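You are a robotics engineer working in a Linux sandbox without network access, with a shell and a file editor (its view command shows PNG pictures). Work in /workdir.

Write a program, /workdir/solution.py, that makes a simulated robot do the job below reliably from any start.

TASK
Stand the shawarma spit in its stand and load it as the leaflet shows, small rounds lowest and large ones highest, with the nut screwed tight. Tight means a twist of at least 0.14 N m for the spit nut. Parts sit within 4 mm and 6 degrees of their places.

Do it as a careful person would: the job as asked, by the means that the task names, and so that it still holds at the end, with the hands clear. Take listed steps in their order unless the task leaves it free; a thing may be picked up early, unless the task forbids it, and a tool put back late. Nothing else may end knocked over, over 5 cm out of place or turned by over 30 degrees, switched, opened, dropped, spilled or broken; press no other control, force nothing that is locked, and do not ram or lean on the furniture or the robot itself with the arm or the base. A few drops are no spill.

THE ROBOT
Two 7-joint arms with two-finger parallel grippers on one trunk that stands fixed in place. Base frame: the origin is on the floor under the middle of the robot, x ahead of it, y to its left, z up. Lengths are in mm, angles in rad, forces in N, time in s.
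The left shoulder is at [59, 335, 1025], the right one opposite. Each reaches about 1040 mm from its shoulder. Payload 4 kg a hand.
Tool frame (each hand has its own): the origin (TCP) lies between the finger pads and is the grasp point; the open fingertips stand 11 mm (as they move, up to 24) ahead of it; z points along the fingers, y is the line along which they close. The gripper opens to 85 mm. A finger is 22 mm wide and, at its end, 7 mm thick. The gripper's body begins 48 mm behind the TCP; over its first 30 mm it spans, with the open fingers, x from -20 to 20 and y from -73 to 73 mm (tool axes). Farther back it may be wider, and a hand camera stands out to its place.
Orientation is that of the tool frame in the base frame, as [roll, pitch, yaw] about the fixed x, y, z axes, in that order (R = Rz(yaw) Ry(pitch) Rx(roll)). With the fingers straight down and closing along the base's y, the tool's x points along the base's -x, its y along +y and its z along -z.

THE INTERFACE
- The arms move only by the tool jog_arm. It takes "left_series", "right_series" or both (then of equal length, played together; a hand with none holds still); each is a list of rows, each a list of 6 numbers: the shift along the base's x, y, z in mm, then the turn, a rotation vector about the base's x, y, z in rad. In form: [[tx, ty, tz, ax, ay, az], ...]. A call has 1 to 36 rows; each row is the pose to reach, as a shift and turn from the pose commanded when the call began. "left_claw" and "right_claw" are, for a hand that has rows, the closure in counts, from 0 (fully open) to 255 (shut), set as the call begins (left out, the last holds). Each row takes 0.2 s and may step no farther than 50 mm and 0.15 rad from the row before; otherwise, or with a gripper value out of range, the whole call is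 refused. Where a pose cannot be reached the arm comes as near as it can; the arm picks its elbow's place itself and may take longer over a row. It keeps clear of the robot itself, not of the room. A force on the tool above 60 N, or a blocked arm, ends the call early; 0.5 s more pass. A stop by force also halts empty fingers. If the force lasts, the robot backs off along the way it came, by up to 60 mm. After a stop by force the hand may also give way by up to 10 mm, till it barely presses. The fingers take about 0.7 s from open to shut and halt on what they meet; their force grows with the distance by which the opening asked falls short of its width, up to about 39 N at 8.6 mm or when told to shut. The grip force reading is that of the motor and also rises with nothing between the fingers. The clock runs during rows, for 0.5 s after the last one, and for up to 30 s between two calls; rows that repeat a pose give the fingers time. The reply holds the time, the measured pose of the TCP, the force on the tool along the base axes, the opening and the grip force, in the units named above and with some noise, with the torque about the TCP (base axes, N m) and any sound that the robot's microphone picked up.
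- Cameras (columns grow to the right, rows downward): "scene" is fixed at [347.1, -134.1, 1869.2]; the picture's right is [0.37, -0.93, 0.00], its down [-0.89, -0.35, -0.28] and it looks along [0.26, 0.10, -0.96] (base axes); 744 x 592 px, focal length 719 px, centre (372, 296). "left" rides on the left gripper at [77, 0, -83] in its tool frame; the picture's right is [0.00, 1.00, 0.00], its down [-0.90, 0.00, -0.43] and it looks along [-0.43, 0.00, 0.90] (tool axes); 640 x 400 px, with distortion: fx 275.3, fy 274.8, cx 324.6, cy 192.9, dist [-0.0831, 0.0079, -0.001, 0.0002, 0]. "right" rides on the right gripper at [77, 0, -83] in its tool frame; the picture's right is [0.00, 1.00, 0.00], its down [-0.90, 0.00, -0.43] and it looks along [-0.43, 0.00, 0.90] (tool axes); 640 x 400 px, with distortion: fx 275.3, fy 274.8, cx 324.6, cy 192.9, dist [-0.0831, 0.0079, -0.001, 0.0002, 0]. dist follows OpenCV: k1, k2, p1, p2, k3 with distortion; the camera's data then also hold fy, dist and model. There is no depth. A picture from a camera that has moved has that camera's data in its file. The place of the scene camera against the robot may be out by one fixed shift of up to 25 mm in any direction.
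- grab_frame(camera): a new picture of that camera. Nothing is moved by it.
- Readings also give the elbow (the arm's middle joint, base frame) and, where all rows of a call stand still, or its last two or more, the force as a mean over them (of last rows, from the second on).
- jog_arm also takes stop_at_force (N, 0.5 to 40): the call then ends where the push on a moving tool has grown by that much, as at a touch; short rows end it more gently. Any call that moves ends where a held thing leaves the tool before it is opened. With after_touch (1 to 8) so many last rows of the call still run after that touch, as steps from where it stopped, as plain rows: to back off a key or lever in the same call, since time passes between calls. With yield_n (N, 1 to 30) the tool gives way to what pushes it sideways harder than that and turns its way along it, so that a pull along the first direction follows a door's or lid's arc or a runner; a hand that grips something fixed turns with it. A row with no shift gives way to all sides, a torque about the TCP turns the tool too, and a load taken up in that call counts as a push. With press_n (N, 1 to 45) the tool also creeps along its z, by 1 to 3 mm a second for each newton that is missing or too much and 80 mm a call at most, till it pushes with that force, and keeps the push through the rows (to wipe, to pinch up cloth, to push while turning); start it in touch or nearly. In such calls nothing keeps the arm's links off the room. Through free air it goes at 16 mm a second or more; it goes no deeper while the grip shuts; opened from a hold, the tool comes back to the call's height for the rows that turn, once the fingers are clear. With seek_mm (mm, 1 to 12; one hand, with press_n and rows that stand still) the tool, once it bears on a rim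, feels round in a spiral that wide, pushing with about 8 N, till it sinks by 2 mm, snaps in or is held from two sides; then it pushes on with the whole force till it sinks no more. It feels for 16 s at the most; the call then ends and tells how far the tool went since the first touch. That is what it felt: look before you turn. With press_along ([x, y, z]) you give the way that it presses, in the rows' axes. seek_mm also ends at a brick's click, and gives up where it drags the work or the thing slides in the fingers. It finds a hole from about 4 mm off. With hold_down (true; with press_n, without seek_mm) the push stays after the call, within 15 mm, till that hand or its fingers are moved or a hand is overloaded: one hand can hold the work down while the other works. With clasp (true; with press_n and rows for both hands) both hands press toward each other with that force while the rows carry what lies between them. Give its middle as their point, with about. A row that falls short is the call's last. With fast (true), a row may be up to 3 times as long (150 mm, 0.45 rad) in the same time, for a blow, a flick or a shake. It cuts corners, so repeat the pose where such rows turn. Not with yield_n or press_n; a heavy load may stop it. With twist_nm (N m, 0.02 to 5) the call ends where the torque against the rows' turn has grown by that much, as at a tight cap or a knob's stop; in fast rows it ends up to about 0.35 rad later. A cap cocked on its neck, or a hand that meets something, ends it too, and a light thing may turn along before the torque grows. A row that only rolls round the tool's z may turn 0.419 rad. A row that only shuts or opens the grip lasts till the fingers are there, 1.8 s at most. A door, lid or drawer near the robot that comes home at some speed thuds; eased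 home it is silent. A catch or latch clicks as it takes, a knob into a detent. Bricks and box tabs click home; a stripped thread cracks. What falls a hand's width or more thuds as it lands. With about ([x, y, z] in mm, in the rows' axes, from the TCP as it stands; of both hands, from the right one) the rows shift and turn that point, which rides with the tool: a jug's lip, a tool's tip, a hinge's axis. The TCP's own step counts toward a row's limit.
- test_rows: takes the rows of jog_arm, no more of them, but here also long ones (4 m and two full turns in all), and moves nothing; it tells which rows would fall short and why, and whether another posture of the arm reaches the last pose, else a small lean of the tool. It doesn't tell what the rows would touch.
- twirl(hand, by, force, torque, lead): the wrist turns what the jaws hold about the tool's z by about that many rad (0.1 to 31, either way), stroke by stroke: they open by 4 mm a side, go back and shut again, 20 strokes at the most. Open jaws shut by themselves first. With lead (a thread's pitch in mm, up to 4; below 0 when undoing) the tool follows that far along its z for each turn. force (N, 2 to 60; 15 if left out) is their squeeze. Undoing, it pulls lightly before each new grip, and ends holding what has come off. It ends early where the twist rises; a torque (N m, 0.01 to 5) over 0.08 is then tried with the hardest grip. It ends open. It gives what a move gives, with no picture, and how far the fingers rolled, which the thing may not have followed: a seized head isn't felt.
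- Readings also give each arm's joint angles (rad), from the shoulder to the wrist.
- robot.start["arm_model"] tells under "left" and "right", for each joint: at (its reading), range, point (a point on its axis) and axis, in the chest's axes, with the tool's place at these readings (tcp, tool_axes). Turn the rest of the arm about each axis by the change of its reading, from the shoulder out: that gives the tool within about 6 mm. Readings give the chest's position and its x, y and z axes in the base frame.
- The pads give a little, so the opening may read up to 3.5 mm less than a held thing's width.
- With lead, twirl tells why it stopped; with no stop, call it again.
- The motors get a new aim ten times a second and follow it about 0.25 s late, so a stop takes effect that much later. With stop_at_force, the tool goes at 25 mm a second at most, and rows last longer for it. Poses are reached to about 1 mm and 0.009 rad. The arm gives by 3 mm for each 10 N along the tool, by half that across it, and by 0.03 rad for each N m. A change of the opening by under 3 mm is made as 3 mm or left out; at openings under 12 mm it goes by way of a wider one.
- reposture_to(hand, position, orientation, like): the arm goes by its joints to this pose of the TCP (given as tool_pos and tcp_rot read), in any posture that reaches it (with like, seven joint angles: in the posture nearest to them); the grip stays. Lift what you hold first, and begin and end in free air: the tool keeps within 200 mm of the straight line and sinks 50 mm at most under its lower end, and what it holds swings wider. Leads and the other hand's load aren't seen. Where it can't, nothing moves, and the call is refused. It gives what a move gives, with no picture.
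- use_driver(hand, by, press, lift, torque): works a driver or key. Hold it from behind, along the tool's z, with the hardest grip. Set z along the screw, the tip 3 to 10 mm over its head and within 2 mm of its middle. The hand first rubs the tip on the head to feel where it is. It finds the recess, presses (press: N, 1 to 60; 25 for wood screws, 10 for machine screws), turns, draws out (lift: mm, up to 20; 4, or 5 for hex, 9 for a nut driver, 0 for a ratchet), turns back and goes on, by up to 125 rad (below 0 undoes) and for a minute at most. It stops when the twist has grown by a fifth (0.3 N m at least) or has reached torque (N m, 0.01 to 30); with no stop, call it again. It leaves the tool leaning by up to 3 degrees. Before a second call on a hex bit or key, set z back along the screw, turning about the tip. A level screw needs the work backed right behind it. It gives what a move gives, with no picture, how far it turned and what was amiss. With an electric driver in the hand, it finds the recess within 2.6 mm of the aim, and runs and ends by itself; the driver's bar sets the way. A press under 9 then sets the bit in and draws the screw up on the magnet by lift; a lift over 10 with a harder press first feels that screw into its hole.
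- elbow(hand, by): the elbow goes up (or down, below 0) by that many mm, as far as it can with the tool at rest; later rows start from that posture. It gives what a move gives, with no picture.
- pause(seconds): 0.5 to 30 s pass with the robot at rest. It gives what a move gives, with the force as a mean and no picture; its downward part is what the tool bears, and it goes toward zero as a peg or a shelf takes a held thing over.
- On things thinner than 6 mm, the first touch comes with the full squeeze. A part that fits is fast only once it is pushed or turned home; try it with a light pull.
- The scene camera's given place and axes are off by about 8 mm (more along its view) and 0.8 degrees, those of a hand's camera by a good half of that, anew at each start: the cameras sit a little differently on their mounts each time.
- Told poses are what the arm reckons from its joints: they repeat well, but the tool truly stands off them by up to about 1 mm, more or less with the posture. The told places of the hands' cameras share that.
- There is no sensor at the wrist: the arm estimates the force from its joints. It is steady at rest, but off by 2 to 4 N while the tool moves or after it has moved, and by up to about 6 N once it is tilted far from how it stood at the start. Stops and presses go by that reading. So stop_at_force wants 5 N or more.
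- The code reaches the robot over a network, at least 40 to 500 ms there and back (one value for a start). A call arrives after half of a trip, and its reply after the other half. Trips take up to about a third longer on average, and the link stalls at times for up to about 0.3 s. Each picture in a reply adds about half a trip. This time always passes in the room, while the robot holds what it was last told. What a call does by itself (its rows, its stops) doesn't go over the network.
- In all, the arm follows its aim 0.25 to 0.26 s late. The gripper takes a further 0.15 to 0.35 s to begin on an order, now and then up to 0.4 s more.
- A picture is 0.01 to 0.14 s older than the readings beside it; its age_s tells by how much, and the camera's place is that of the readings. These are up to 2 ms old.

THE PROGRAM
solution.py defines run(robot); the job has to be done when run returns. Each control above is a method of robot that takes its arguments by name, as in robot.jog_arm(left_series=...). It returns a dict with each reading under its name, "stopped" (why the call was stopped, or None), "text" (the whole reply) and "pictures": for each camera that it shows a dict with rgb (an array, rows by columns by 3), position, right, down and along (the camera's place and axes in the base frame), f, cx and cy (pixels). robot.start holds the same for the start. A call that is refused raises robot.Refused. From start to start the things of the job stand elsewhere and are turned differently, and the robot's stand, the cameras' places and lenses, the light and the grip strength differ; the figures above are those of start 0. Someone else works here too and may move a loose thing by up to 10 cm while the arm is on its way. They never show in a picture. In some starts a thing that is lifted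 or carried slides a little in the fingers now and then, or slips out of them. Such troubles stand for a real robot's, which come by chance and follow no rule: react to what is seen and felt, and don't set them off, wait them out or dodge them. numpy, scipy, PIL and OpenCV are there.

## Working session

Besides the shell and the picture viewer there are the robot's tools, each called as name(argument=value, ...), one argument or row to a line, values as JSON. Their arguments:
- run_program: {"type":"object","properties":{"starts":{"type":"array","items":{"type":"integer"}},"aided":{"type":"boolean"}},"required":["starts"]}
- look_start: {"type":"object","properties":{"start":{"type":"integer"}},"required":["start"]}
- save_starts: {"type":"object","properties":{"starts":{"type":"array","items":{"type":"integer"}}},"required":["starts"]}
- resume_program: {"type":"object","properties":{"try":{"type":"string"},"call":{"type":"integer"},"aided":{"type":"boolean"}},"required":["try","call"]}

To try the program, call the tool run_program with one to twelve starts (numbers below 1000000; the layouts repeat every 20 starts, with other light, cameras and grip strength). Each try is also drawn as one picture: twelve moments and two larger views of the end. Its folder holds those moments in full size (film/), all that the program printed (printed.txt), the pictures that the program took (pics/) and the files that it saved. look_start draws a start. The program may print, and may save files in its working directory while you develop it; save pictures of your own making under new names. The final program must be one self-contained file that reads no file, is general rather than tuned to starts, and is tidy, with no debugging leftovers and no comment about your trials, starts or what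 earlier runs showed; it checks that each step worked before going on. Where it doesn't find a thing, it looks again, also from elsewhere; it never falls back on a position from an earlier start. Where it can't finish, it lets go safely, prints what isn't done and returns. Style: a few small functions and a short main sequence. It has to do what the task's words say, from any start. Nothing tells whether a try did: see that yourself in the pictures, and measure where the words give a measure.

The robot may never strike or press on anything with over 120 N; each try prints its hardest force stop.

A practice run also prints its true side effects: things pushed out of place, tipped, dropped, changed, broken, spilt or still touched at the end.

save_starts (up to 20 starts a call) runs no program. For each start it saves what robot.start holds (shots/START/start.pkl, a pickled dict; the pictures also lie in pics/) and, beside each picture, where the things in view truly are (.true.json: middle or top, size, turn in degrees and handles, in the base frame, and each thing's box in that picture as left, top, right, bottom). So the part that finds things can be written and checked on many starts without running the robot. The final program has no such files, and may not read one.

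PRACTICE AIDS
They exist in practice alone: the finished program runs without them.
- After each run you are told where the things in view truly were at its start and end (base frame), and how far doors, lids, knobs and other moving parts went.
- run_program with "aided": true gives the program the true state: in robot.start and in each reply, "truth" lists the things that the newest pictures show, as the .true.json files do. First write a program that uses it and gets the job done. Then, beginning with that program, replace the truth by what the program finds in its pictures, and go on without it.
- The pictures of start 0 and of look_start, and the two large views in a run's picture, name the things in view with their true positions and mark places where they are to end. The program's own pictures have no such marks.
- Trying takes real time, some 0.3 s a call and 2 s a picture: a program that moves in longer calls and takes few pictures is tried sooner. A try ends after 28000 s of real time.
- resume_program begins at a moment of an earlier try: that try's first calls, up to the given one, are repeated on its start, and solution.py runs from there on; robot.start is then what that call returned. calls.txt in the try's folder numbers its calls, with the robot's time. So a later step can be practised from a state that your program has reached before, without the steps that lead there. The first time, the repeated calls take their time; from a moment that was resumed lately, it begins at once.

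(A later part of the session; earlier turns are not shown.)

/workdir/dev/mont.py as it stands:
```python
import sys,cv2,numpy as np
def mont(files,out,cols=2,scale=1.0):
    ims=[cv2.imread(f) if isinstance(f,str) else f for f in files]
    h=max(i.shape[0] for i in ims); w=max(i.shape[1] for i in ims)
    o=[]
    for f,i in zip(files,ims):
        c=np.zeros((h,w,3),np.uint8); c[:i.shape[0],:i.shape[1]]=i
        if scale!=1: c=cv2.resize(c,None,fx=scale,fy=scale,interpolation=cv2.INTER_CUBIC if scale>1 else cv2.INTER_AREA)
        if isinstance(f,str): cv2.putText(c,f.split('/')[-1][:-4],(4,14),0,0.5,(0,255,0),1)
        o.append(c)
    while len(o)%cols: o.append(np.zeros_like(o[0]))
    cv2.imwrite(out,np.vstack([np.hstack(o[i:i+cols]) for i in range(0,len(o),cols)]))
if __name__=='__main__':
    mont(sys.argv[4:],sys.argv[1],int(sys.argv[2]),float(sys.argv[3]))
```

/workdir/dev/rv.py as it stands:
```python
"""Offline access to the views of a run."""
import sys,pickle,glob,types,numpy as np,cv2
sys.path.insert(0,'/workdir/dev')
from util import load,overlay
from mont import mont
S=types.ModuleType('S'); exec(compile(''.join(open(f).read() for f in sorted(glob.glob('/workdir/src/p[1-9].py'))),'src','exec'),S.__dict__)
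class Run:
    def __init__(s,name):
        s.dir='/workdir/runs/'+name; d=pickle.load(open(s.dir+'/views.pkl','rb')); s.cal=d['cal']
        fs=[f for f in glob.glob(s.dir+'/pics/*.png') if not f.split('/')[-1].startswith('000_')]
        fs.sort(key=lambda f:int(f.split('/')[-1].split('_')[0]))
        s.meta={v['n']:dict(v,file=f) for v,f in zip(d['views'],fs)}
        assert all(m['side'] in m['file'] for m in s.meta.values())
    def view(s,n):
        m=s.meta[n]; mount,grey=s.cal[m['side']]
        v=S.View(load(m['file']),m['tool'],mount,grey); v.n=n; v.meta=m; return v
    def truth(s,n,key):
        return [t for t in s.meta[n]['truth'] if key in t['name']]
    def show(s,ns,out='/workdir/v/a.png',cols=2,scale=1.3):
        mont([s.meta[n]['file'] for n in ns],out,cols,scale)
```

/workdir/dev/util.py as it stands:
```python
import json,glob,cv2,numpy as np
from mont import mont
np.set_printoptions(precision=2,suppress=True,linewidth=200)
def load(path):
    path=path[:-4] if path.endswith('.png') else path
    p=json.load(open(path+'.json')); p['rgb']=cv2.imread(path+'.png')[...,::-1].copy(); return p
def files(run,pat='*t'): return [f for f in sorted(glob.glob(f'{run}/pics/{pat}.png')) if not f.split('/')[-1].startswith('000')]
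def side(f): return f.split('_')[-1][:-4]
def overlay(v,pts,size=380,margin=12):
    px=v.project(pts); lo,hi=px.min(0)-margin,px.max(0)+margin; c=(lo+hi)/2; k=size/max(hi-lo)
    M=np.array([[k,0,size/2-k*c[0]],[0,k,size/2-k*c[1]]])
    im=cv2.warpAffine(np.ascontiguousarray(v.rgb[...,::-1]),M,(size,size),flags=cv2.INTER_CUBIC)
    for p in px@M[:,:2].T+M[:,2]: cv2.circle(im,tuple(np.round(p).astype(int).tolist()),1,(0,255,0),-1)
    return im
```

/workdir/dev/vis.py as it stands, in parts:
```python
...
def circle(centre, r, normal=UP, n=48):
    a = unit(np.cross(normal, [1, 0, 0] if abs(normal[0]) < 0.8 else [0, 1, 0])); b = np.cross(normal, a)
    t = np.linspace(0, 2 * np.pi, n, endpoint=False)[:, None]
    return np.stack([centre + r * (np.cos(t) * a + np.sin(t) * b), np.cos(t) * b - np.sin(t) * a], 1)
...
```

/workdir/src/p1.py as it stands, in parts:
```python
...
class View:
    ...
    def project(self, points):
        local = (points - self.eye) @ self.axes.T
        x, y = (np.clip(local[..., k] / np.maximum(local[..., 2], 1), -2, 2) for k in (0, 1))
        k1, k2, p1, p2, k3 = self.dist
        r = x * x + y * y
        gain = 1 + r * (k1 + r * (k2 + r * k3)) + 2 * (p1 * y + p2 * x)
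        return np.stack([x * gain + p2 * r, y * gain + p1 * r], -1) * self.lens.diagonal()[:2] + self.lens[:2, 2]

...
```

```bash
cd /workdir/dev; cat > t20.py <<'E'
from rv import *
ims=[]
for run,ns in (('015_start0',(376,377)),('015_start2',(359,360)),('015_start6',(367,368))):
    r=Run(run)
    for n in ns:
        v=r.view(n)
        c=v.project(np.array([690,0,1000.]))
        k=7 if v.meta['side']=='right' else 4.5
        M=np.array([[k,0,250-k*c[0]],[0,k,250-k*c[1]]])
        im=cv2.warpAffine(np.ascontiguousarray(v.rgb[...,::-1]),M,(500,500),flags=cv2.INTER_CUBIC)
        p=v.project(np.array([690,0,1008.]))@M[:,:2].T+M[:,2]; cv2.circle(im,tuple(np.round(p).astype(int).tolist()),2,(0,255,0),-1)
        ims.append(im)
mont(ims[::2]+ims[1::2],'/workdir/v/a.png',3,1)
Run('015_start2').show([359,360],'/workdir/v/b.png')
E
python3 t20.py
```

```text
(no output)
```

View /workdir/v/a.png

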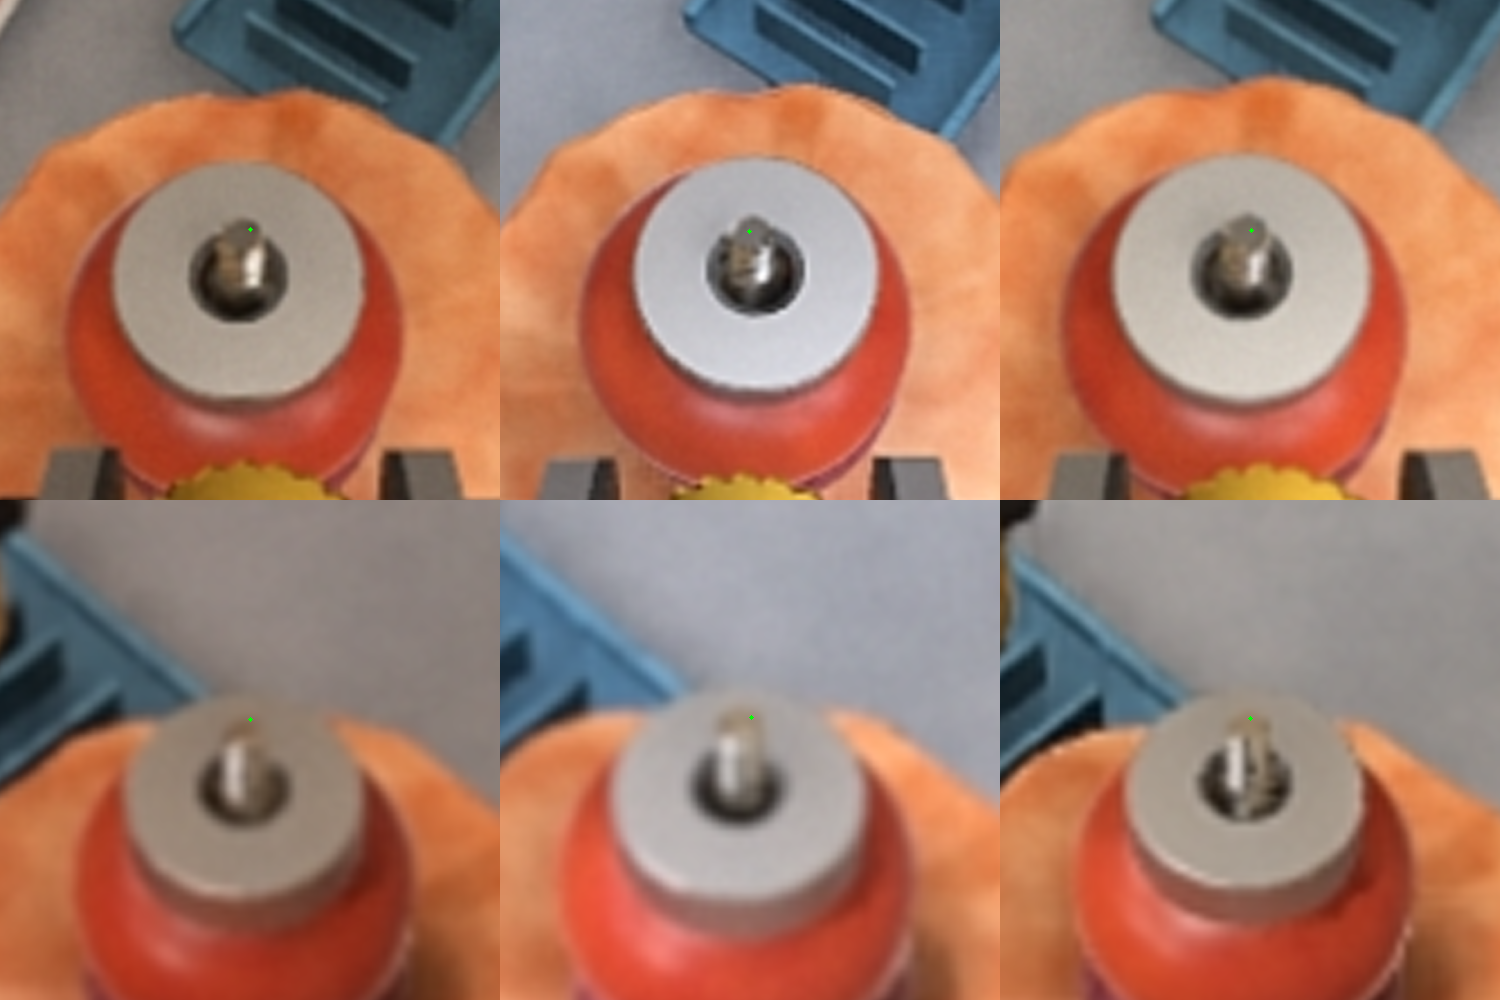

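View /workdir/v/b.png

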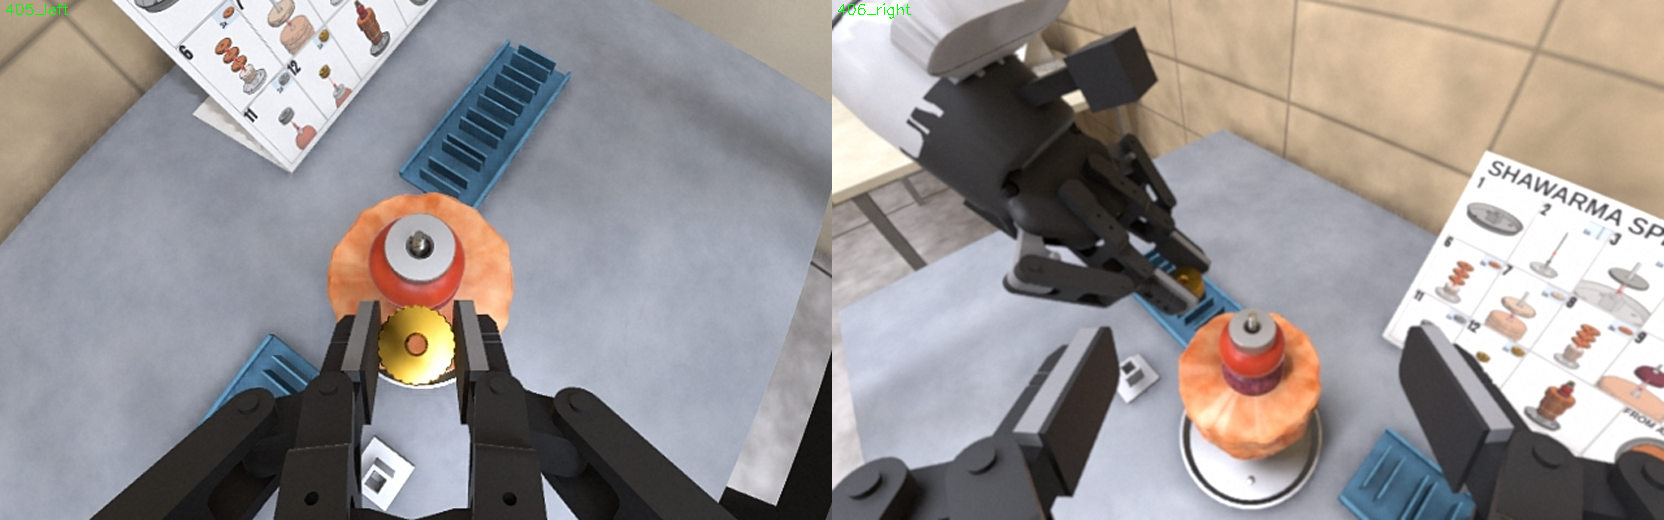

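```bash
cd /workdir; echo == 1; grep -n -B14 -m1 PRINT runs/015_start1/log.txt | cut -c1-230; grep -n "top collar" runs/015_start1/log.txt | cut -c1-200 | head -12;  echo == 9; grep -n -B42 -m1 PRINT runs/015_start9/log.txt | cut -c1-200 | grep -v "thread:72[67]\|thread:733"; tail -48 runs/015_start9/log.txt | grep -v "File\|\^\|found" | cut -c1-230 | head -34
```

```text
== 1
304- 318  589.8 jog thread:729             r [ 684.8   -6.9 1001.3] F [1. 1. 3.] w 53.2 7.5 q [-0.3  0.9 -1.2  1.4  0.8  0.7  0.1] 
305- 319  592.4 jog lay:745                r [684.8  -6.3 955. ] F [0. 2. 4.] w 53.2 7.4 q [-0.3  1.  -1.1  1.4  0.9  0.6  0. ] 
306- 320  593.5 jog lay:746                r [684.8  -6.4 955. ] F [-0.  2.  4.] w 70.4 0.1 q [-0.3  1.  -1.1  1.4  0.9  0.6  0. ] 
307- 321  595.5 jog lay:747                r [655.3 -47.8 995. ] F [-0.  2.  3.] w 70.4 0.1 q [-0.4  0.9 -1.2  1.5  0.8  0.6  0.1] 
308-     see on_stack:753       onion half [687.2  -0.3 940.2] [0. 0. 1.] score 0.72 [322, 323] 0.1s true [688.0, 0.0, 936.0] tilt 0 err [-0.8 -0.3  4.2]
309- 324  597.7 jog load:810               r [ 647.1 -147.1  995. ] F [-1.  2.  2.] w 70.4 0.2 q [-0.7  0.9 -1.4  1.6  0.8  0.7  0.2] 
310- 325  600.3 jog home:531               r [ 579.5 -269.9 1081. ] F [0. 2. 5.] w 70.4 0.2 q [-0.9  0.2 -0.9  2.3  0.4 -0.4 -0.2] 
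311- 326  604.2 rep reposture:524          r [ 580.1 -270.1 1079.7] F [1. 2. 5.] w 70.4 0.0 q [ 0.   0.1  0.1  2.3  0.7 -0.5 -0.5] 
312- 327  606.6 jog take:677               r [ 529.  -128.6  828.7] F [-1.  2.  5.] w 70.4 0.1 q [ 0.4  0.6  0.2  2.3  0.4 -0.6 -0.3] 
313-     see find_again:429     tomato [ 534.7 -125.5  758. ] [0. 0. 1.] score 0.53 [328, 329] 0.2s true [535.0, -126.0, 757.0] tilt 0 err [-0.3  0.5  1. ]
314- 330  610.1 jog take:683               r [ 528.4 -129.8  769.6] F [0. 3. 2.] w 70.4 0.1 q [ 0.5  0.8  0.2  2.3  0.3 -0.8 -0.2] 
315- 331  611.5 jog take:684               r [ 528.1 -130.   769.5] F [0. 3. 2.] w 51.9 4.0 q [ 0.5  0.8  0.2  2.3  0.3 -0.8 -0.2] 
316- 332  613.1 jog carry:693              r [ 527.7 -130.2  819.6] F [0. 3. 2.] w 51.9 3.2 q [ 0.4  0.7  0.2  2.3  0.4 -0.6 -0.2] 
317- 333  615.1 jog carry:701              r [ 525.6 -128.1  884.8] F [0. 2. 2.] w 50.4 0.1 q [-0.5  0.7 -0.9  2.1  1.3  0.  -0.4] STOP stopped in row 4 (right hand): the held thing left the tool; the commanded pose is now the mea
318:PRINT the right hand did not get where it was to go
29:     see find_parts:420     top collar [ 565.4 -213.5  747. ] [0. 0. 1.] score 0.59 [4, 22] 2.2s true [565.0, -214.0, 746.0] tilt 0 err [0.4 0.5 1. ]
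44:     found top collar [ 565.4 -213.5  747. ] [0. 0. 1.]
347:     see find_parts:420     top collar [ 565.3 -213.5  747. ] [0. 0. 1.] score 0.54 [342, 360] 1.0s true [565.0, -214.0, 746.0] tilt 0 err [0.3 0.5 1. ]
350:     found top collar [ 565.3 -213.5  747. ] [0. 0. 1.]
375:     see find_again:429     top collar [ 460.2 -304.5  747. ] [0. 0. 1.] score 0.41 [401, 402] 0.2s true [565.0, -214.0, 746.0] tilt 0 err [-104.8  -90.5    1. ]
378:     see find_again:429     top collar [ 426.6 -246.2  747. ] [0. 0. 1.] score 0.29 [405, 406] 0.2s true [565.0, -214.0, 746.0] tilt 0 err [-138.4  -32.2    1. ]
379:PRINT the top collar is not to be seen
407:     see find_parts:420     top collar [ 565.3 -213.5  747. ] [0. 0. 1.] score 0.54 [415, 433] 0.9s true [565.0, -214.0, 746.0] tilt 0 err [0.3 0.5 1. ]
409:     found top collar [ 565.3 -213.5  747. ] [0. 0. 1.]
413:     see find_again:429     top collar [ 461.7 -307.1  747. ] [0. 0. 1.] score 0.40 [450, 451] 0.2s true [565.0, -214.0, 746.0] tilt 0 err [-103.3  -93.1    1. ]
416:     see find_again:429     top collar [ 366.2 -390.9  747. ] [0. 0. 1.] score 0.29 [454, 455] 0.3s true [565.0, -214.0, 746.0] tilt 0 err [-198.8 -176.9    1. ]
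417:PRINT the top collar is not to be seen
== 9
382- 400  728.8 jog carry:693              r [ 624.  -357.6  816.8] F [-1. -0. -1.] w 34.9 22.6 q [-0.3  0.7  0.1  2.   1.3 -0.6 -0.6] 
383- 401  732.7 jog carry:701              r [ 655.6  -49.1 1046.1] F [ 0. -1. -1.] w 34.9 22.5 q [ 0.4  0.5  0.2  1.5  2.3 -0.8 -1.9] 
384-     see find_held:713      top collar [ 659.7  -43.2 1026.2] [0.01 0.01 1.  ] score 0.49 [402, 403] 0.1s true [659.0, -42.0, 1026.0] tilt 0 err [ 0.7 -1.2  0.2]
385-     see find_tip:438       Spike [690.   -0.8 777.6] [-0.02  0.02  1.  ] score 0.52 [402, 403] 0.1s true [690.0, 0.0, 877.0] tilt 0 err [-1.9  0.9  0.6] tip [ 685.58    3.   1008.52]
389- 407  738.4 jog thread:729             r [ 681.6   -3.2 1034.5] F [0. 0. 3.] w 34.9 22.8 q [ 0.4  0.6  0.2  1.3  2.3 -0.8 -2. ] STOP stopped in row 6 (right hand): the force on the tool changed by
391-     see find_held:713      top collar [ 658.6  -43.3 1026.7] [0.02 0.02 1.  ] score 0.51 [409, 410] 0.1s true [658.0, -43.0, 1026.0] tilt 0 err [ 0.6 -0.3  0.7]
392-     see find_tip:438       Spike [690.   -0.8 777.6] [-0.02  0.02  1.  ] score 0.55 [409, 410] 0.1s true [690.0, 0.0, 877.0] tilt 0 err [-2.1  1.4  0.5] tip [ 685.08    4.2  1008.49]
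395- 413  744.9 jog thread:729             r [ 680.9   -2.  1034.3] F [-0.  1.  2.] w 34.9 22.4 q [ 0.4  0.6  0.2  1.4  2.3 -0.8 -2. ] STOP stopped in row 7 (right hand): the force on the tool changed
397-     see find_held:713      top collar [ 659.4  -43.2 1025.7] [0.01 0.02 1.  ] score 0.50 [415, 416] 0.1s true [659.0, -42.0, 1026.0] tilt 1 err [ 0.4 -1.2 -0.3]
398-     see find_tip:438       Spike [690.   -0.8 777.6] [-0.02  0.02  1.  ] score 0.54 [415, 416] 0.1s true [690.0, 0.0, 877.0] tilt 0 err [-2.   1.2  0.6] tip [ 685.49    3.8  1008.5 ]
402- 420  752.1 jog thread:729             r [ 682.4   -1.8 1034.4] F [3. 1. 2.] w 34.9 22.7 q [ 0.4  0.6  0.3  1.4  2.3 -0.8 -1.9] STOP stopped in row 6 (right hand): the force on the tool changed by
404-     see find_held:713      top collar [ 659.8  -44.2 1026.5] [0.01 0.01 1.  ] score 0.50 [422, 423] 0.1s true [659.0, -43.0, 1025.0] tilt 0 err [ 0.8 -1.2  1.5]
405-     see find_tip:438       Spike [690.   -0.8 777.6] [-0.02  0.02  1.  ] score 0.53 [422, 423] 0.1s true [690.0, 0.0, 877.0] tilt 0 err [-1.9  1.2  0.6] tip [ 685.56    3.85 1008.5 ]
410- 428  760.2 jog thread:729             r [ 680.6   -2.7 1034.2] F [2. 2. 1.] w 34.9 22.8 q [ 0.5  0.6  0.3  1.4  2.2 -0.8 -1.9] STOP stopped in row 6 (right hand): the force on the tool changed by
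412-     see find_held:713      top collar [ 658.5  -42.6 1026.7] [0.01 0.   1.  ] score 0.50 [430, 431] 0.1s true [658.0, -42.0, 1026.0] tilt 0 err [ 0.5 -0.6  0.7]
413-     see find_tip:438       Spike [690.   -0.8 777.6] [-0.02  0.02  1.  ] score 0.51 [430, 431] 0.0s true [690.0, 0.0, 877.0] tilt 0 err [-1.9  1.2  0.6] tip [ 685.68    3.69 1008.51]
416- 434  766.5 jog thread:729             r [ 682.2   -0.5 1034.4] F [-0.  1.  2.] w 34.9 23.1 q [ 0.5  0.6  0.3  1.3  2.2 -0.8 -1.9] STOP stopped in row 6 (right hand): the force on the tool changed
418-     see find_held:713      top collar [ 659.2  -43.4 1027.1] [0.02 0.01 1.  ] score 0.50 [436, 437] 0.1s true [659.0, -43.0, 1026.0] tilt 0 err [ 0.2 -0.4  1.1]
419-     see find_tip:438       Spike [690.   -0.8 777.6] [-0.02  0.02  1.  ] score 0.52 [436, 437] 0.1s true [690.0, 0.0, 877.0] tilt 0 err [-1.9  1.2  0.6] tip [ 685.54    3.84 1008.5 ]
422- 440  773.0 jog thread:729             r [ 681.3   -3.8 1034.2] F [-0.  1.  1.] w 34.9 22.9 q [ 0.5  0.6  0.3  1.4  2.2 -0.8 -1.9] STOP stopped in row 6 (right hand): the force on the tool changed
424:PRINT the top collar does not go onto the spit
 456  804.1 jog survey:544             l [ 679.4  210.2 1090.8] F [-0.  2.  1.] w 85.1 0.0 q [ 0.5  0.5  0.7  1.2 -0.5  1.1 -0.5] 
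 458  807.8 jog survey:544             l [ 640.5  420.5 1089.2] F [-2.  1. -2.] w 85.1 0.0 q [-0.3  0.6  0.3  1.2 -0.9  1.4  1.7] 
 460  811.8 jog survey:544             l [ 560.1  179.1 1110.2] F [2. 0. 3.] w 85.1 0.1 q [ 1.3  0.3  1.1  1.6  0.2  1.  -0.9] 
 462  814.0 jog survey:546             l [ 560.   270.5 1110.3] F [0. 0. 1.] w 85.1 0.0 q [ 0.7  0.1  0.7  1.7 -0.2  0.8  0.2] 
 463  818.7 rep reposture:524          l [ 580.   269.8 1079.6] F [-0.  3.  3.] w 85.1 0.0 q [ 0.1  0.1  0.2  2.3  0.7 -0.5 -0.5] 
 464  820.7 jog survey:540             r [ 420.4 -329.8 1150.2] F [-0.  2.  1.] w 85.1 0.0 q [ 0.9 -0.8  0.6  2.4  1.1  0.4 -0.8]  heard: thud
 465  824.8 rep reposture:524          r [ 560.4 -270.6 1110.1] F [0. 0. 1.] w 85.1 0.0 q [ 0.2  0.1  0.1  1.7 -0.1  0.8  0.1] 
 466  825.7 jog survey:544             r [ 559.7 -269.5 1110. ] F [ 1. -1.  1.] w 85.1 0.1 q [ 0.2  0.1  0.1  1.7 -0.1  0.8  0.1] 
 468  828.0 jog survey:544             r [ 500.  -219.9 1109.9] F [ 1. -0. -1.] w 85.1 0.0 q [ 0.2 -0.1  0.   2.  -0.2  0.6 -0.6] 
 470  831.8 jog survey:544             r [ 499.8 -339.5 1109.2] F [ 1. -0.  1.] w 85.1 0.1 q [ 0.3 -0.2  0.3  2.   0.1  0.6  0.9] 
 472  833.9 jog survey:544             r [ 660.1 -360.8 1090.5] F [ 0. -1.  0.] w 85.1 0.0 q [ 0.1  0.5  0.4  1.2 -0.3  1.2  1.4] 
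 474  837.9 jog survey:544             r [ 680.1 -209.2 1090.9] F [0. 1. 0.] w 85.1 0.1 q [ 0.5  0.5  0.7  1.2 -0.5  1.1 -0.5] 
 476  841.4 jog survey:544             r [ 639.9 -420.3 1090.1] F [ 1.  2. -1.] w 85.1 0.1 q [-0.3  0.6  0.3  1.2 -0.9  1.4  1.7] 
 478  845.3 jog survey:544             r [ 560.1 -180.4 1109.5] F [ 1. -1.  1.] w 85.1 0.0 q [ 1.4  0.4  1.1  1.6  0.1  1.  -0.9] 
 480  847.5 jog survey:546             r [ 559.9 -270.  1110. ] F [ 0.  2. -1.] w 85.1 0.2 q [ 0.7  0.1  0.7  1.7 -0.2  0.9  0.3] 
 481  852.2 rep reposture:524          r [ 579.9 -269.9 1080.6] F [1. 0. 1.] w 85.1 0.1 q [ 0.   0.1  0.1  2.3  0.7 -0.5 -0.5] 
     see find_parts:420     top collar [630.1 161.1 746.6] [0. 0. 1.] score 0.34 [449, 467] 1.2s true [607.0, -268.0, 746.0] tilt 0 err [ 23.1 429.1   0.6]
     see find_parts:420     spit nut [554.2 188.5 748.1] [0. 0. 1.] score 0.60 [449, 467] 1.0s true [556.0, 190.0, 747.0] tilt 0 err [-1.8 -1.5  1.1]
 482  857.0 jog watch:598              r [ 613.7  -78.1 1134.6] F [-0.  1. -0.] w 85.1 0.1 q [ 0.1  0.2 -0.1  2.   1.3 -0.6 -0.9] 
 483  859.3 jog take:677               l [624.2 165.1 825.7] F [0. 2. 1.] w 51.2 0.1 q [ 0.2  0.7  0.1  2.1  0.8 -0.4 -0.5] 
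     see find_again:429     top collar [632.1 178.5 746.6] [0. 0. 1.] score 0.33 [484, 485] 0.2s true [607.0, -268.0, 746.0] tilt 0 err [ 25.1 446.5   0.6]
 486  863.8 jog take:683               l [625.5 181.5 767.5] F [-2. -2.  5.] w 51.8 1.8 q [ 0.2  0.9  0.1  2.1  0.7 -0.6 -0.4] 
 487  865.0 jog take:684               l [619.1 173.6 769.2] F [-15.  -8.  10.] w 32.6 23.1 q [ 0.2  0.8  0.2  2.1  0.7 -0.6 -0.3] 
 488  867.1 jog carry:693              l [619.4 173.6 770.8] F [1. 1. 1.] w 32.6 22.8 q [ 0.2  0.8  0.1  2.   0.7 -0.5 -0.4] STOP stopped in row 5 (left hand): the arm was blocked (hand on something outside); the commanded pose is
PRINT the left hand did not get where it was to go
 489  868.4 jog load:816               l [619.4 173.6 770.8] F [-2. -0.  1.] w 32.6 23.2 q [ 0.2  0.8  0.1  2.   0.7 -0.5 -0.4] 
 490  869.6 jog home:531               l [618.1 174.2 774.6] F [-1. -1.  0.] w 32.3 22.4 q [ 0.2  0.8  0.   2.   0.8 -0.4 -0.5] STOP stopped in row 3 (left hand): the force on the tool passed its limit at 64 N (the readings are fr
PRINT the left hand did not get where it was to go - not done: top collar, spit nut
 491  871.2 jog home:531               l [609.7 175.2 791.9] F [-8.  1. 12.] w 26.9 22.8 q [ 0.1  0.7 -0.1  2.   0.9 -0.1 -0.6] STOP stopped in row 4 (left hand): the force on the tool passed its limit at 67 N (the readings are fr
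Traceback (most recent call last):
```

```bash
cd /workdir; echo == 3; grep -n -B16 -m1 PRINT runs/015_start3/log.txt | cut -c1-250; grep -n -A6 PRINT runs/015_start3/log.txt | cut -c1-250 | head -30; for s in 0 1 2 3 6 7 8 9; do echo "start $s spit calls: $(grep -c 'stand_spit' runs/015_start$s/log.txt) thread stops: $(grep 'thread:729' runs/015_start$s/log.txt | awk '{printf "%s", /STOP/?"x":"."}')"; done; grep "stand_spit\|held_spit" runs/015_start0/log.txt | cut -c1-190
```

```text
== 3
97-  91  193.6 jog thread:729             r [649.1 -20.8 982.2] F [ 0. -0. -3.] w 13.3 15.9 q [ 1.   1.   0.7  2.2 -0.  -1.5  1. ] 
98-  92  199.8 jog lay:745                r [650.1 -20.9 846.8] F [ 0. -1. -2.] w 13.3 16.5 q [ 0.9  1.4  0.6  2.  -0.2 -1.6  1. ] 
99-  93  201.4 jog lay:746                r [649.6 -21.1 846.5] F [ 0.  0. -2.] w 85.0 0.5 q [ 0.9  1.4  0.6  2.  -0.2 -1.6  1. ] 
100-  94  203.1 jog lay:747                r [609.7 -41.9 846.9] F [ 0. -0. -2.] w 85.0 0.0 q [ 0.9  1.4  0.5  2.2 -0.3 -1.8  1. ] 
101-     see on_stack:753       small round [689.8  -0.7 792. ] [0. 0. 1.] score 0.71 [95, 96] 0.1s true [689.0, 0.0, 793.0] tilt 0 err [ 0.8 -0.7 -1. ]
102-  97  205.2 jog load:810               r [ 599.4 -142.   845.8] F [-1. -2. -2.] w 85.0 0.0 q [ 0.8  1.6  0.8  2.3 -0.3 -2.   0.6] 
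103-  98  208.2 jog home:531               l [ 580.   269.8 1078.8] F [-1.  0.  4.] w 84.6 0.1 q [ 0.2  0.1  0.2  2.3  0.7 -0.5 -0.5] 
104-  99  212.8 jog home:531               r [ 581.  -270.2 1080.7] F [ 0.  0. -2.] w 85.0 0.0 q [ 1.   0.1  1.1  2.3  0.9 -0.6 -0.7] 
105- 100  216.3 rep reposture:524          r [ 580.7 -269.9 1080. ] F [-1. -0. -2.] w 85.0 0.1 q [ 0.1  0.1  0.2  2.3  0.7 -0.5 -0.5] 
106- 101  218.3 jog watch:598              r [ 612.3  -75.8 1135.7] F [ 1. -1. -1.] w 85.0 0.0 q [ 0.1  0.2 -0.1  2.   1.3 -0.6 -0.9] 
107- 102  220.5 jog take:677               l [680.1 285.1 835.7] F [-0.  1.  3.] w 21.4 0.1 q [ 0.4  0.9  0.4  2.2  0.  -0.9 -0.4] 
108-     see find_again:431     small round [756.9 284.1 789.6] [ 0.02  1.   -0.04] score 0.55 [103, 104] 0.1s true [760.0, 286.0, 789.0] tilt 90 err [-3.1 -1.9  0.6]
109- 105  223.9 jog take:683               l [720.3 286.2 811.2] F [-3. -0.  3.] w 21.4 0.1 q [ 0.3  1.   0.4  2.   0.1 -0.9 -0.4] 
110- 106  225.2 jog take:684               l [720.3 286.8 811.6] F [0. 2. 2.] w 13.3 16.9 q [ 0.3  1.   0.4  2.   0.1 -0.9 -0.4] 
111- 107  226.8 jog carry:693              l [719.9 285.8 861.2] F [-3. -0.  1.] w 13.3 16.3 q [ 0.3  0.8  0.4  2.1  0.2 -0.8 -0.4] 
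112- 108  228.3 jog carry:701              l [720.  285.7 973.2] F [-1. -1.  3.] w 10.5 0.0 q [ 0.3  0.6  0.4  2.   0.3 -0.5 -0.4] STOP stopped in row 4 (left hand): the held thing left the tool; the commanded pose is now the measured o
113:PRINT the left hand did not get where it was to go
113:PRINT the left hand did not get where it was to go
114- 109  229.5 jog load:816               l [720.  285.6 973. ] F [-2. -0.  3.] w 25.4 0.0 q [ 0.3  0.6  0.4  2.   0.3 -0.5 -0.4] 
115- 110  231.7 jog home:531               l [ 579.8  269.5 1079.7] F [-1. -0.  3.] w 25.4 0.0 q [ 0.1  0.1  0.1  2.3  0.7 -0.5 -0.5] 
116- 111  232.5 jog load:816               r [ 612.1  -76.5 1135.8] F [-0. -1. -2.] w 85.0 0.0 q [ 0.1  0.2 -0.1  2.   1.3 -0.6 -0.9] 
117- 112  234.7 jog home:531               r [ 580.  -270.9 1079.9] F [ 0.  0. -1.] w 85.0 0.0 q [-0.   0.1  0.1  2.3  0.7 -0.5 -0.5] 
118- 113  236.7 jog survey:540             l [ 419.1  331.1 1150.9] F [-1. -0.  2.] w 85.0 0.0 q [-0.1 -0.5  0.3  2.4  1.9 -0.5 -1.5] 
119- 114  243.2 rep reposture:524          l [ 560.5  269.9 1110.4] F [-0.  1.  2.] w 85.0 0.1 q [ 0.1  0.1  0.   1.7 -0.1  0.8  0.1] 
--
320:PRINT the left hand did not get where it was to go
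321- 329  655.8 jog load:816               l [709.  340.4 890.8] F [-0. -0.  2.] w 24.2 0.0 q [ 0.1  0.7  0.2  2.1 -0.1 -0.7 -0. ] 
322- 330  658.4 jog home:531               l [ 579.8  269.6 1080.3] F [-1. -1.  2.] w 24.2 0.2 q [-0.5  0.1 -0.5  2.3  0.6 -0.4 -0.4] 
323- 331  659.2 jog load:816               r [ 612.7  -76.5 1135.3] F [ 0.  0. -2.] w 85.0 0.1 q [-0.3  0.3 -0.5  2.   1.2 -0.5 -0.8] 
324- 332  661.4 jog home:531               r [ 580.2 -270.6 1079.6] F [ 1.  0. -1.] w 85.0 0.1 q [-0.3  0.1 -0.3  2.3  0.6 -0.5 -0.4] 
325- 333  663.5 jog survey:540             l [ 420.2  330.3 1149.5] F [-1.  0.  3.] w 84.6 0.0 q [-0.8 -0.4 -0.1  2.4  1.8 -0.9 -1.4] 
326- 334  671.4 rep reposture:524          l [ 560.3  269.9 1110.9] F [-1.  1.  1.] w 84.6 0.1 q [ 0.2  0.1  0.1  1.7 -0.1  0.8  0.1] 
--
355:PRINT the large round is not to be seen
356- 369  738.3 jog load:816               l [ 579.9  270.3 1080.6] F [-1. -0.  4.] w 84.6 0.1 q [-0.   0.1  0.   2.3  0.7 -0.5 -0.5] 
357- 370  739.1 jog load:816               r [ 580.3 -269.5 1079.8] F [ 1.  1. -1.] w 85.0 0.0 q [ 0.1  0.1  0.1  2.3  0.7 -0.5 -0.5] 
358- 371  741.3 jog survey:540             l [ 419.7  329.4 1149.5] F [-1. -1.  2.] w 84.6 0.1 q [-0.2 -0.5  0.3  2.4  1.9 -0.6 -1.5] 
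359- 372  747.8 rep reposture:524          l [ 559.6  269.1 1109.8] F [-0.  1.  0.] w 84.6 0.0 q [ 0.2  0.1  0.1  1.7 -0.1  0.8  0.1] 
360- 373  748.7 jog survey:544             l [ 560.4  270.9 1109.9] F [-1.  1.  1.] w 84.6 0.1 q [ 0.2  0.1  0.1  1.7 -0.1  0.8  0.1] 
361- 375  750.9 jog survey:544             l [ 499.6  219.6 1110.9] F [-1.  1.  2.] w 84.6 0.1 q [ 0.2 -0.1  0.   2.  -0.2  0.6 -0.6] 
--
388:PRINT the large round is not to be seen
389- 407  816.9 jog load:816               l [ 579.8  269.9 1080.5] F [-1.  1.  2.] w 84.6 0.1 q [ 0.1  0.1  0.1  2.3  0.7 -0.5 -0.5] 
390- 408  817.7 jog load:816               r [ 580.2 -270.  1080.1] F [ 1. -1. -2.] w 85.0 0.1 q [ 0.   0.1  0.1  2.3  0.7 -0.5 -0.5] 
391- 409  819.8 jog survey:540             l [ 420.3  329.9 1150. ] F [-1. -1.  2.] w 84.6 0.1 q [-0.2 -0.5  0.3  2.4  1.9 -0.6 -1.5] 
392- 410  826.3 rep reposture:524          l [ 560.3  270.6 1109.9] F [-1.  0.  1.] w 84.6 0.0 q [ 0.1  0.1  0.   1.7 -0.1  0.8  0.1] 
393- 411  827.1 jog survey:544             l [ 560.1  269.2 1110. ] F [-2.  1.  1.] w 84.6 0.0 q [ 0.1  0.1  0.   1.7 -0.1  0.8  0.1] 
start 0 spit calls: 15 thread stops: ..x..x..........xxxxxxxxxxx
start 1 spit calls: 15 thread stops: x.x............
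start 2 spit calls: 15 thread stops: ..............xxxxxx
start 3 spit calls: 16 thread stops: ..........
start 6 spit calls: 16 thread stops: ..............xxxxxx
start 7 spit calls: 15 thread stops: ..............xxxxxx
start 8 spit calls: 16 thread stops: ....x...x.......xxxxxx
start 9 spit calls: 15 thread stops: ..xxx..xxx.xxx........xxxxxx
  37  102.9 jog stand_spit:616         r [609.8 -99.5 899.1] F [-4. -3.  3.] w 85.2 0.0 q [ 0.   0.8  0.   2.1  0.9 -1.1 -0.2] 
  38  106.3 jog stand_spit:620         l [573.1 196.3 889.2] F [2. 0. 2.] w 85.2 0.0 q [ 0.4  0.6  0.4  2.4  0.5 -0.9 -0.3] 
     see stand_spit:622     Rod [624.5 171.2 775.5] [ 0.   -0.01  1.  ] score 0.69 [39, 40] 0.1s true [625.0, 170.0, 877.0] tilt 0 err [-0.2  0.7 -1.5]
  41  110.8 jog stand_spit:624         l [618.8 173.  852.4] F [ 1. -1.  1.] w 85.2 0.0 q [ 0.4  0.7  0.3  2.3  0.5 -0.9 -0.4] 
  42  113.2 jog stand_spit:625         l [618.8 173.3 852.8] F [2. 0. 1.] w 9.5 38.9 q [ 0.4  0.7  0.3  2.3  0.5 -0.9 -0.4] 
  43  115.3 jog stand_spit:627         l [618.8 173.8 907.7] F [ 1. -1. -3.] w 9.5 38.7 q [ 0.4  0.6  0.3  2.2  0.6 -0.7 -0.4] 
     see find_held_spit:609 flange of the spit [624.3 171.6 830.1] [ 0.01 -0.    1.  ] score 0.47 [44] 0.0s true [625.0, 170.0, 932.0] tilt 0 err [-0.1  1.2 -1.9]
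  45  116.9 jog stand_spit:631         l [618.7 173.5 902.3] F [ 2. -1. -2.] w 9.5 38.8 q [ 0.4  0.6  0.3  2.2  0.6 -0.7 -0.4] 
  46  125.2 jog stand_spit:633         l [684.2   1.2 903.6] F [ 2. -0. -3.] w 9.5 39.1 q [ 0.7  0.7  0.3  1.8  0.2 -0.4 -0.4] 
     see find_held_spit:609 flange of the spit [691.1  -1.1 825.6] [ 0.   -0.01  1.  ] score 0.41 [47] 0.0s true [690.0, -2.0, 928.0] tilt 0 err [ 1.4 -0.1 -2.4]
  48  126.8 jog stand_spit:635         l [683.1   2.  890. ] F [ 2. -0. -1.] w 9.5 38.9 q [ 0.7  0.8  0.3  1.8  0.2 -0.4 -0.4] 
  49  130.3 jog stand_spit:636         l [683.9   2.8 852.9] F [2. 1. 3.] w 9.5 39.3 q [ 0.7  0.8  0.4  1.9  0.2 -0.5 -0.4] STOP stopped in row 12 (left hand): the force on the tool changed 
  50  131.8 jog stand_spit:643         l [683.9   2.9 852.9] F [3. 0. 3.] w 9.5 39.1 q [ 0.7  0.8  0.4  1.9  0.2 -0.5 -0.4] STOP stopped in row 4 (left hand): the force on the tool changed b
  51  133.5 jog stand_spit:645         l [682.8   2.6 853. ] F [3. 0. 1.] w 40.8 0.2 q [ 0.7  0.8  0.4  1.9  0.2 -0.5 -0.4] 
  52  135.2 jog stand_spit:646         l [638.2  23.3 887.8] F [ 2. -1. -0.] w 40.8 0.0 q [ 0.8  0.7  0.4  2.   0.2 -0.5 -0.4] 
     see stand_spit:648     Rod [689.8   0.8 775.5] [ 0. -0.  1.] score 0.69 [53, 54] 0.0s true [690.0, 0.0, 877.0] tilt 0 err [ 0.2  0.3 -1.5]
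  55  138.6 jog stand_spit:650         r [ 559.7 -198.8  999.1] F [-2. -2.  1.] w 85.2 0.0 q [-0.1  0.4  0.1  2.4  0.9 -1.1 -0.2] 
```

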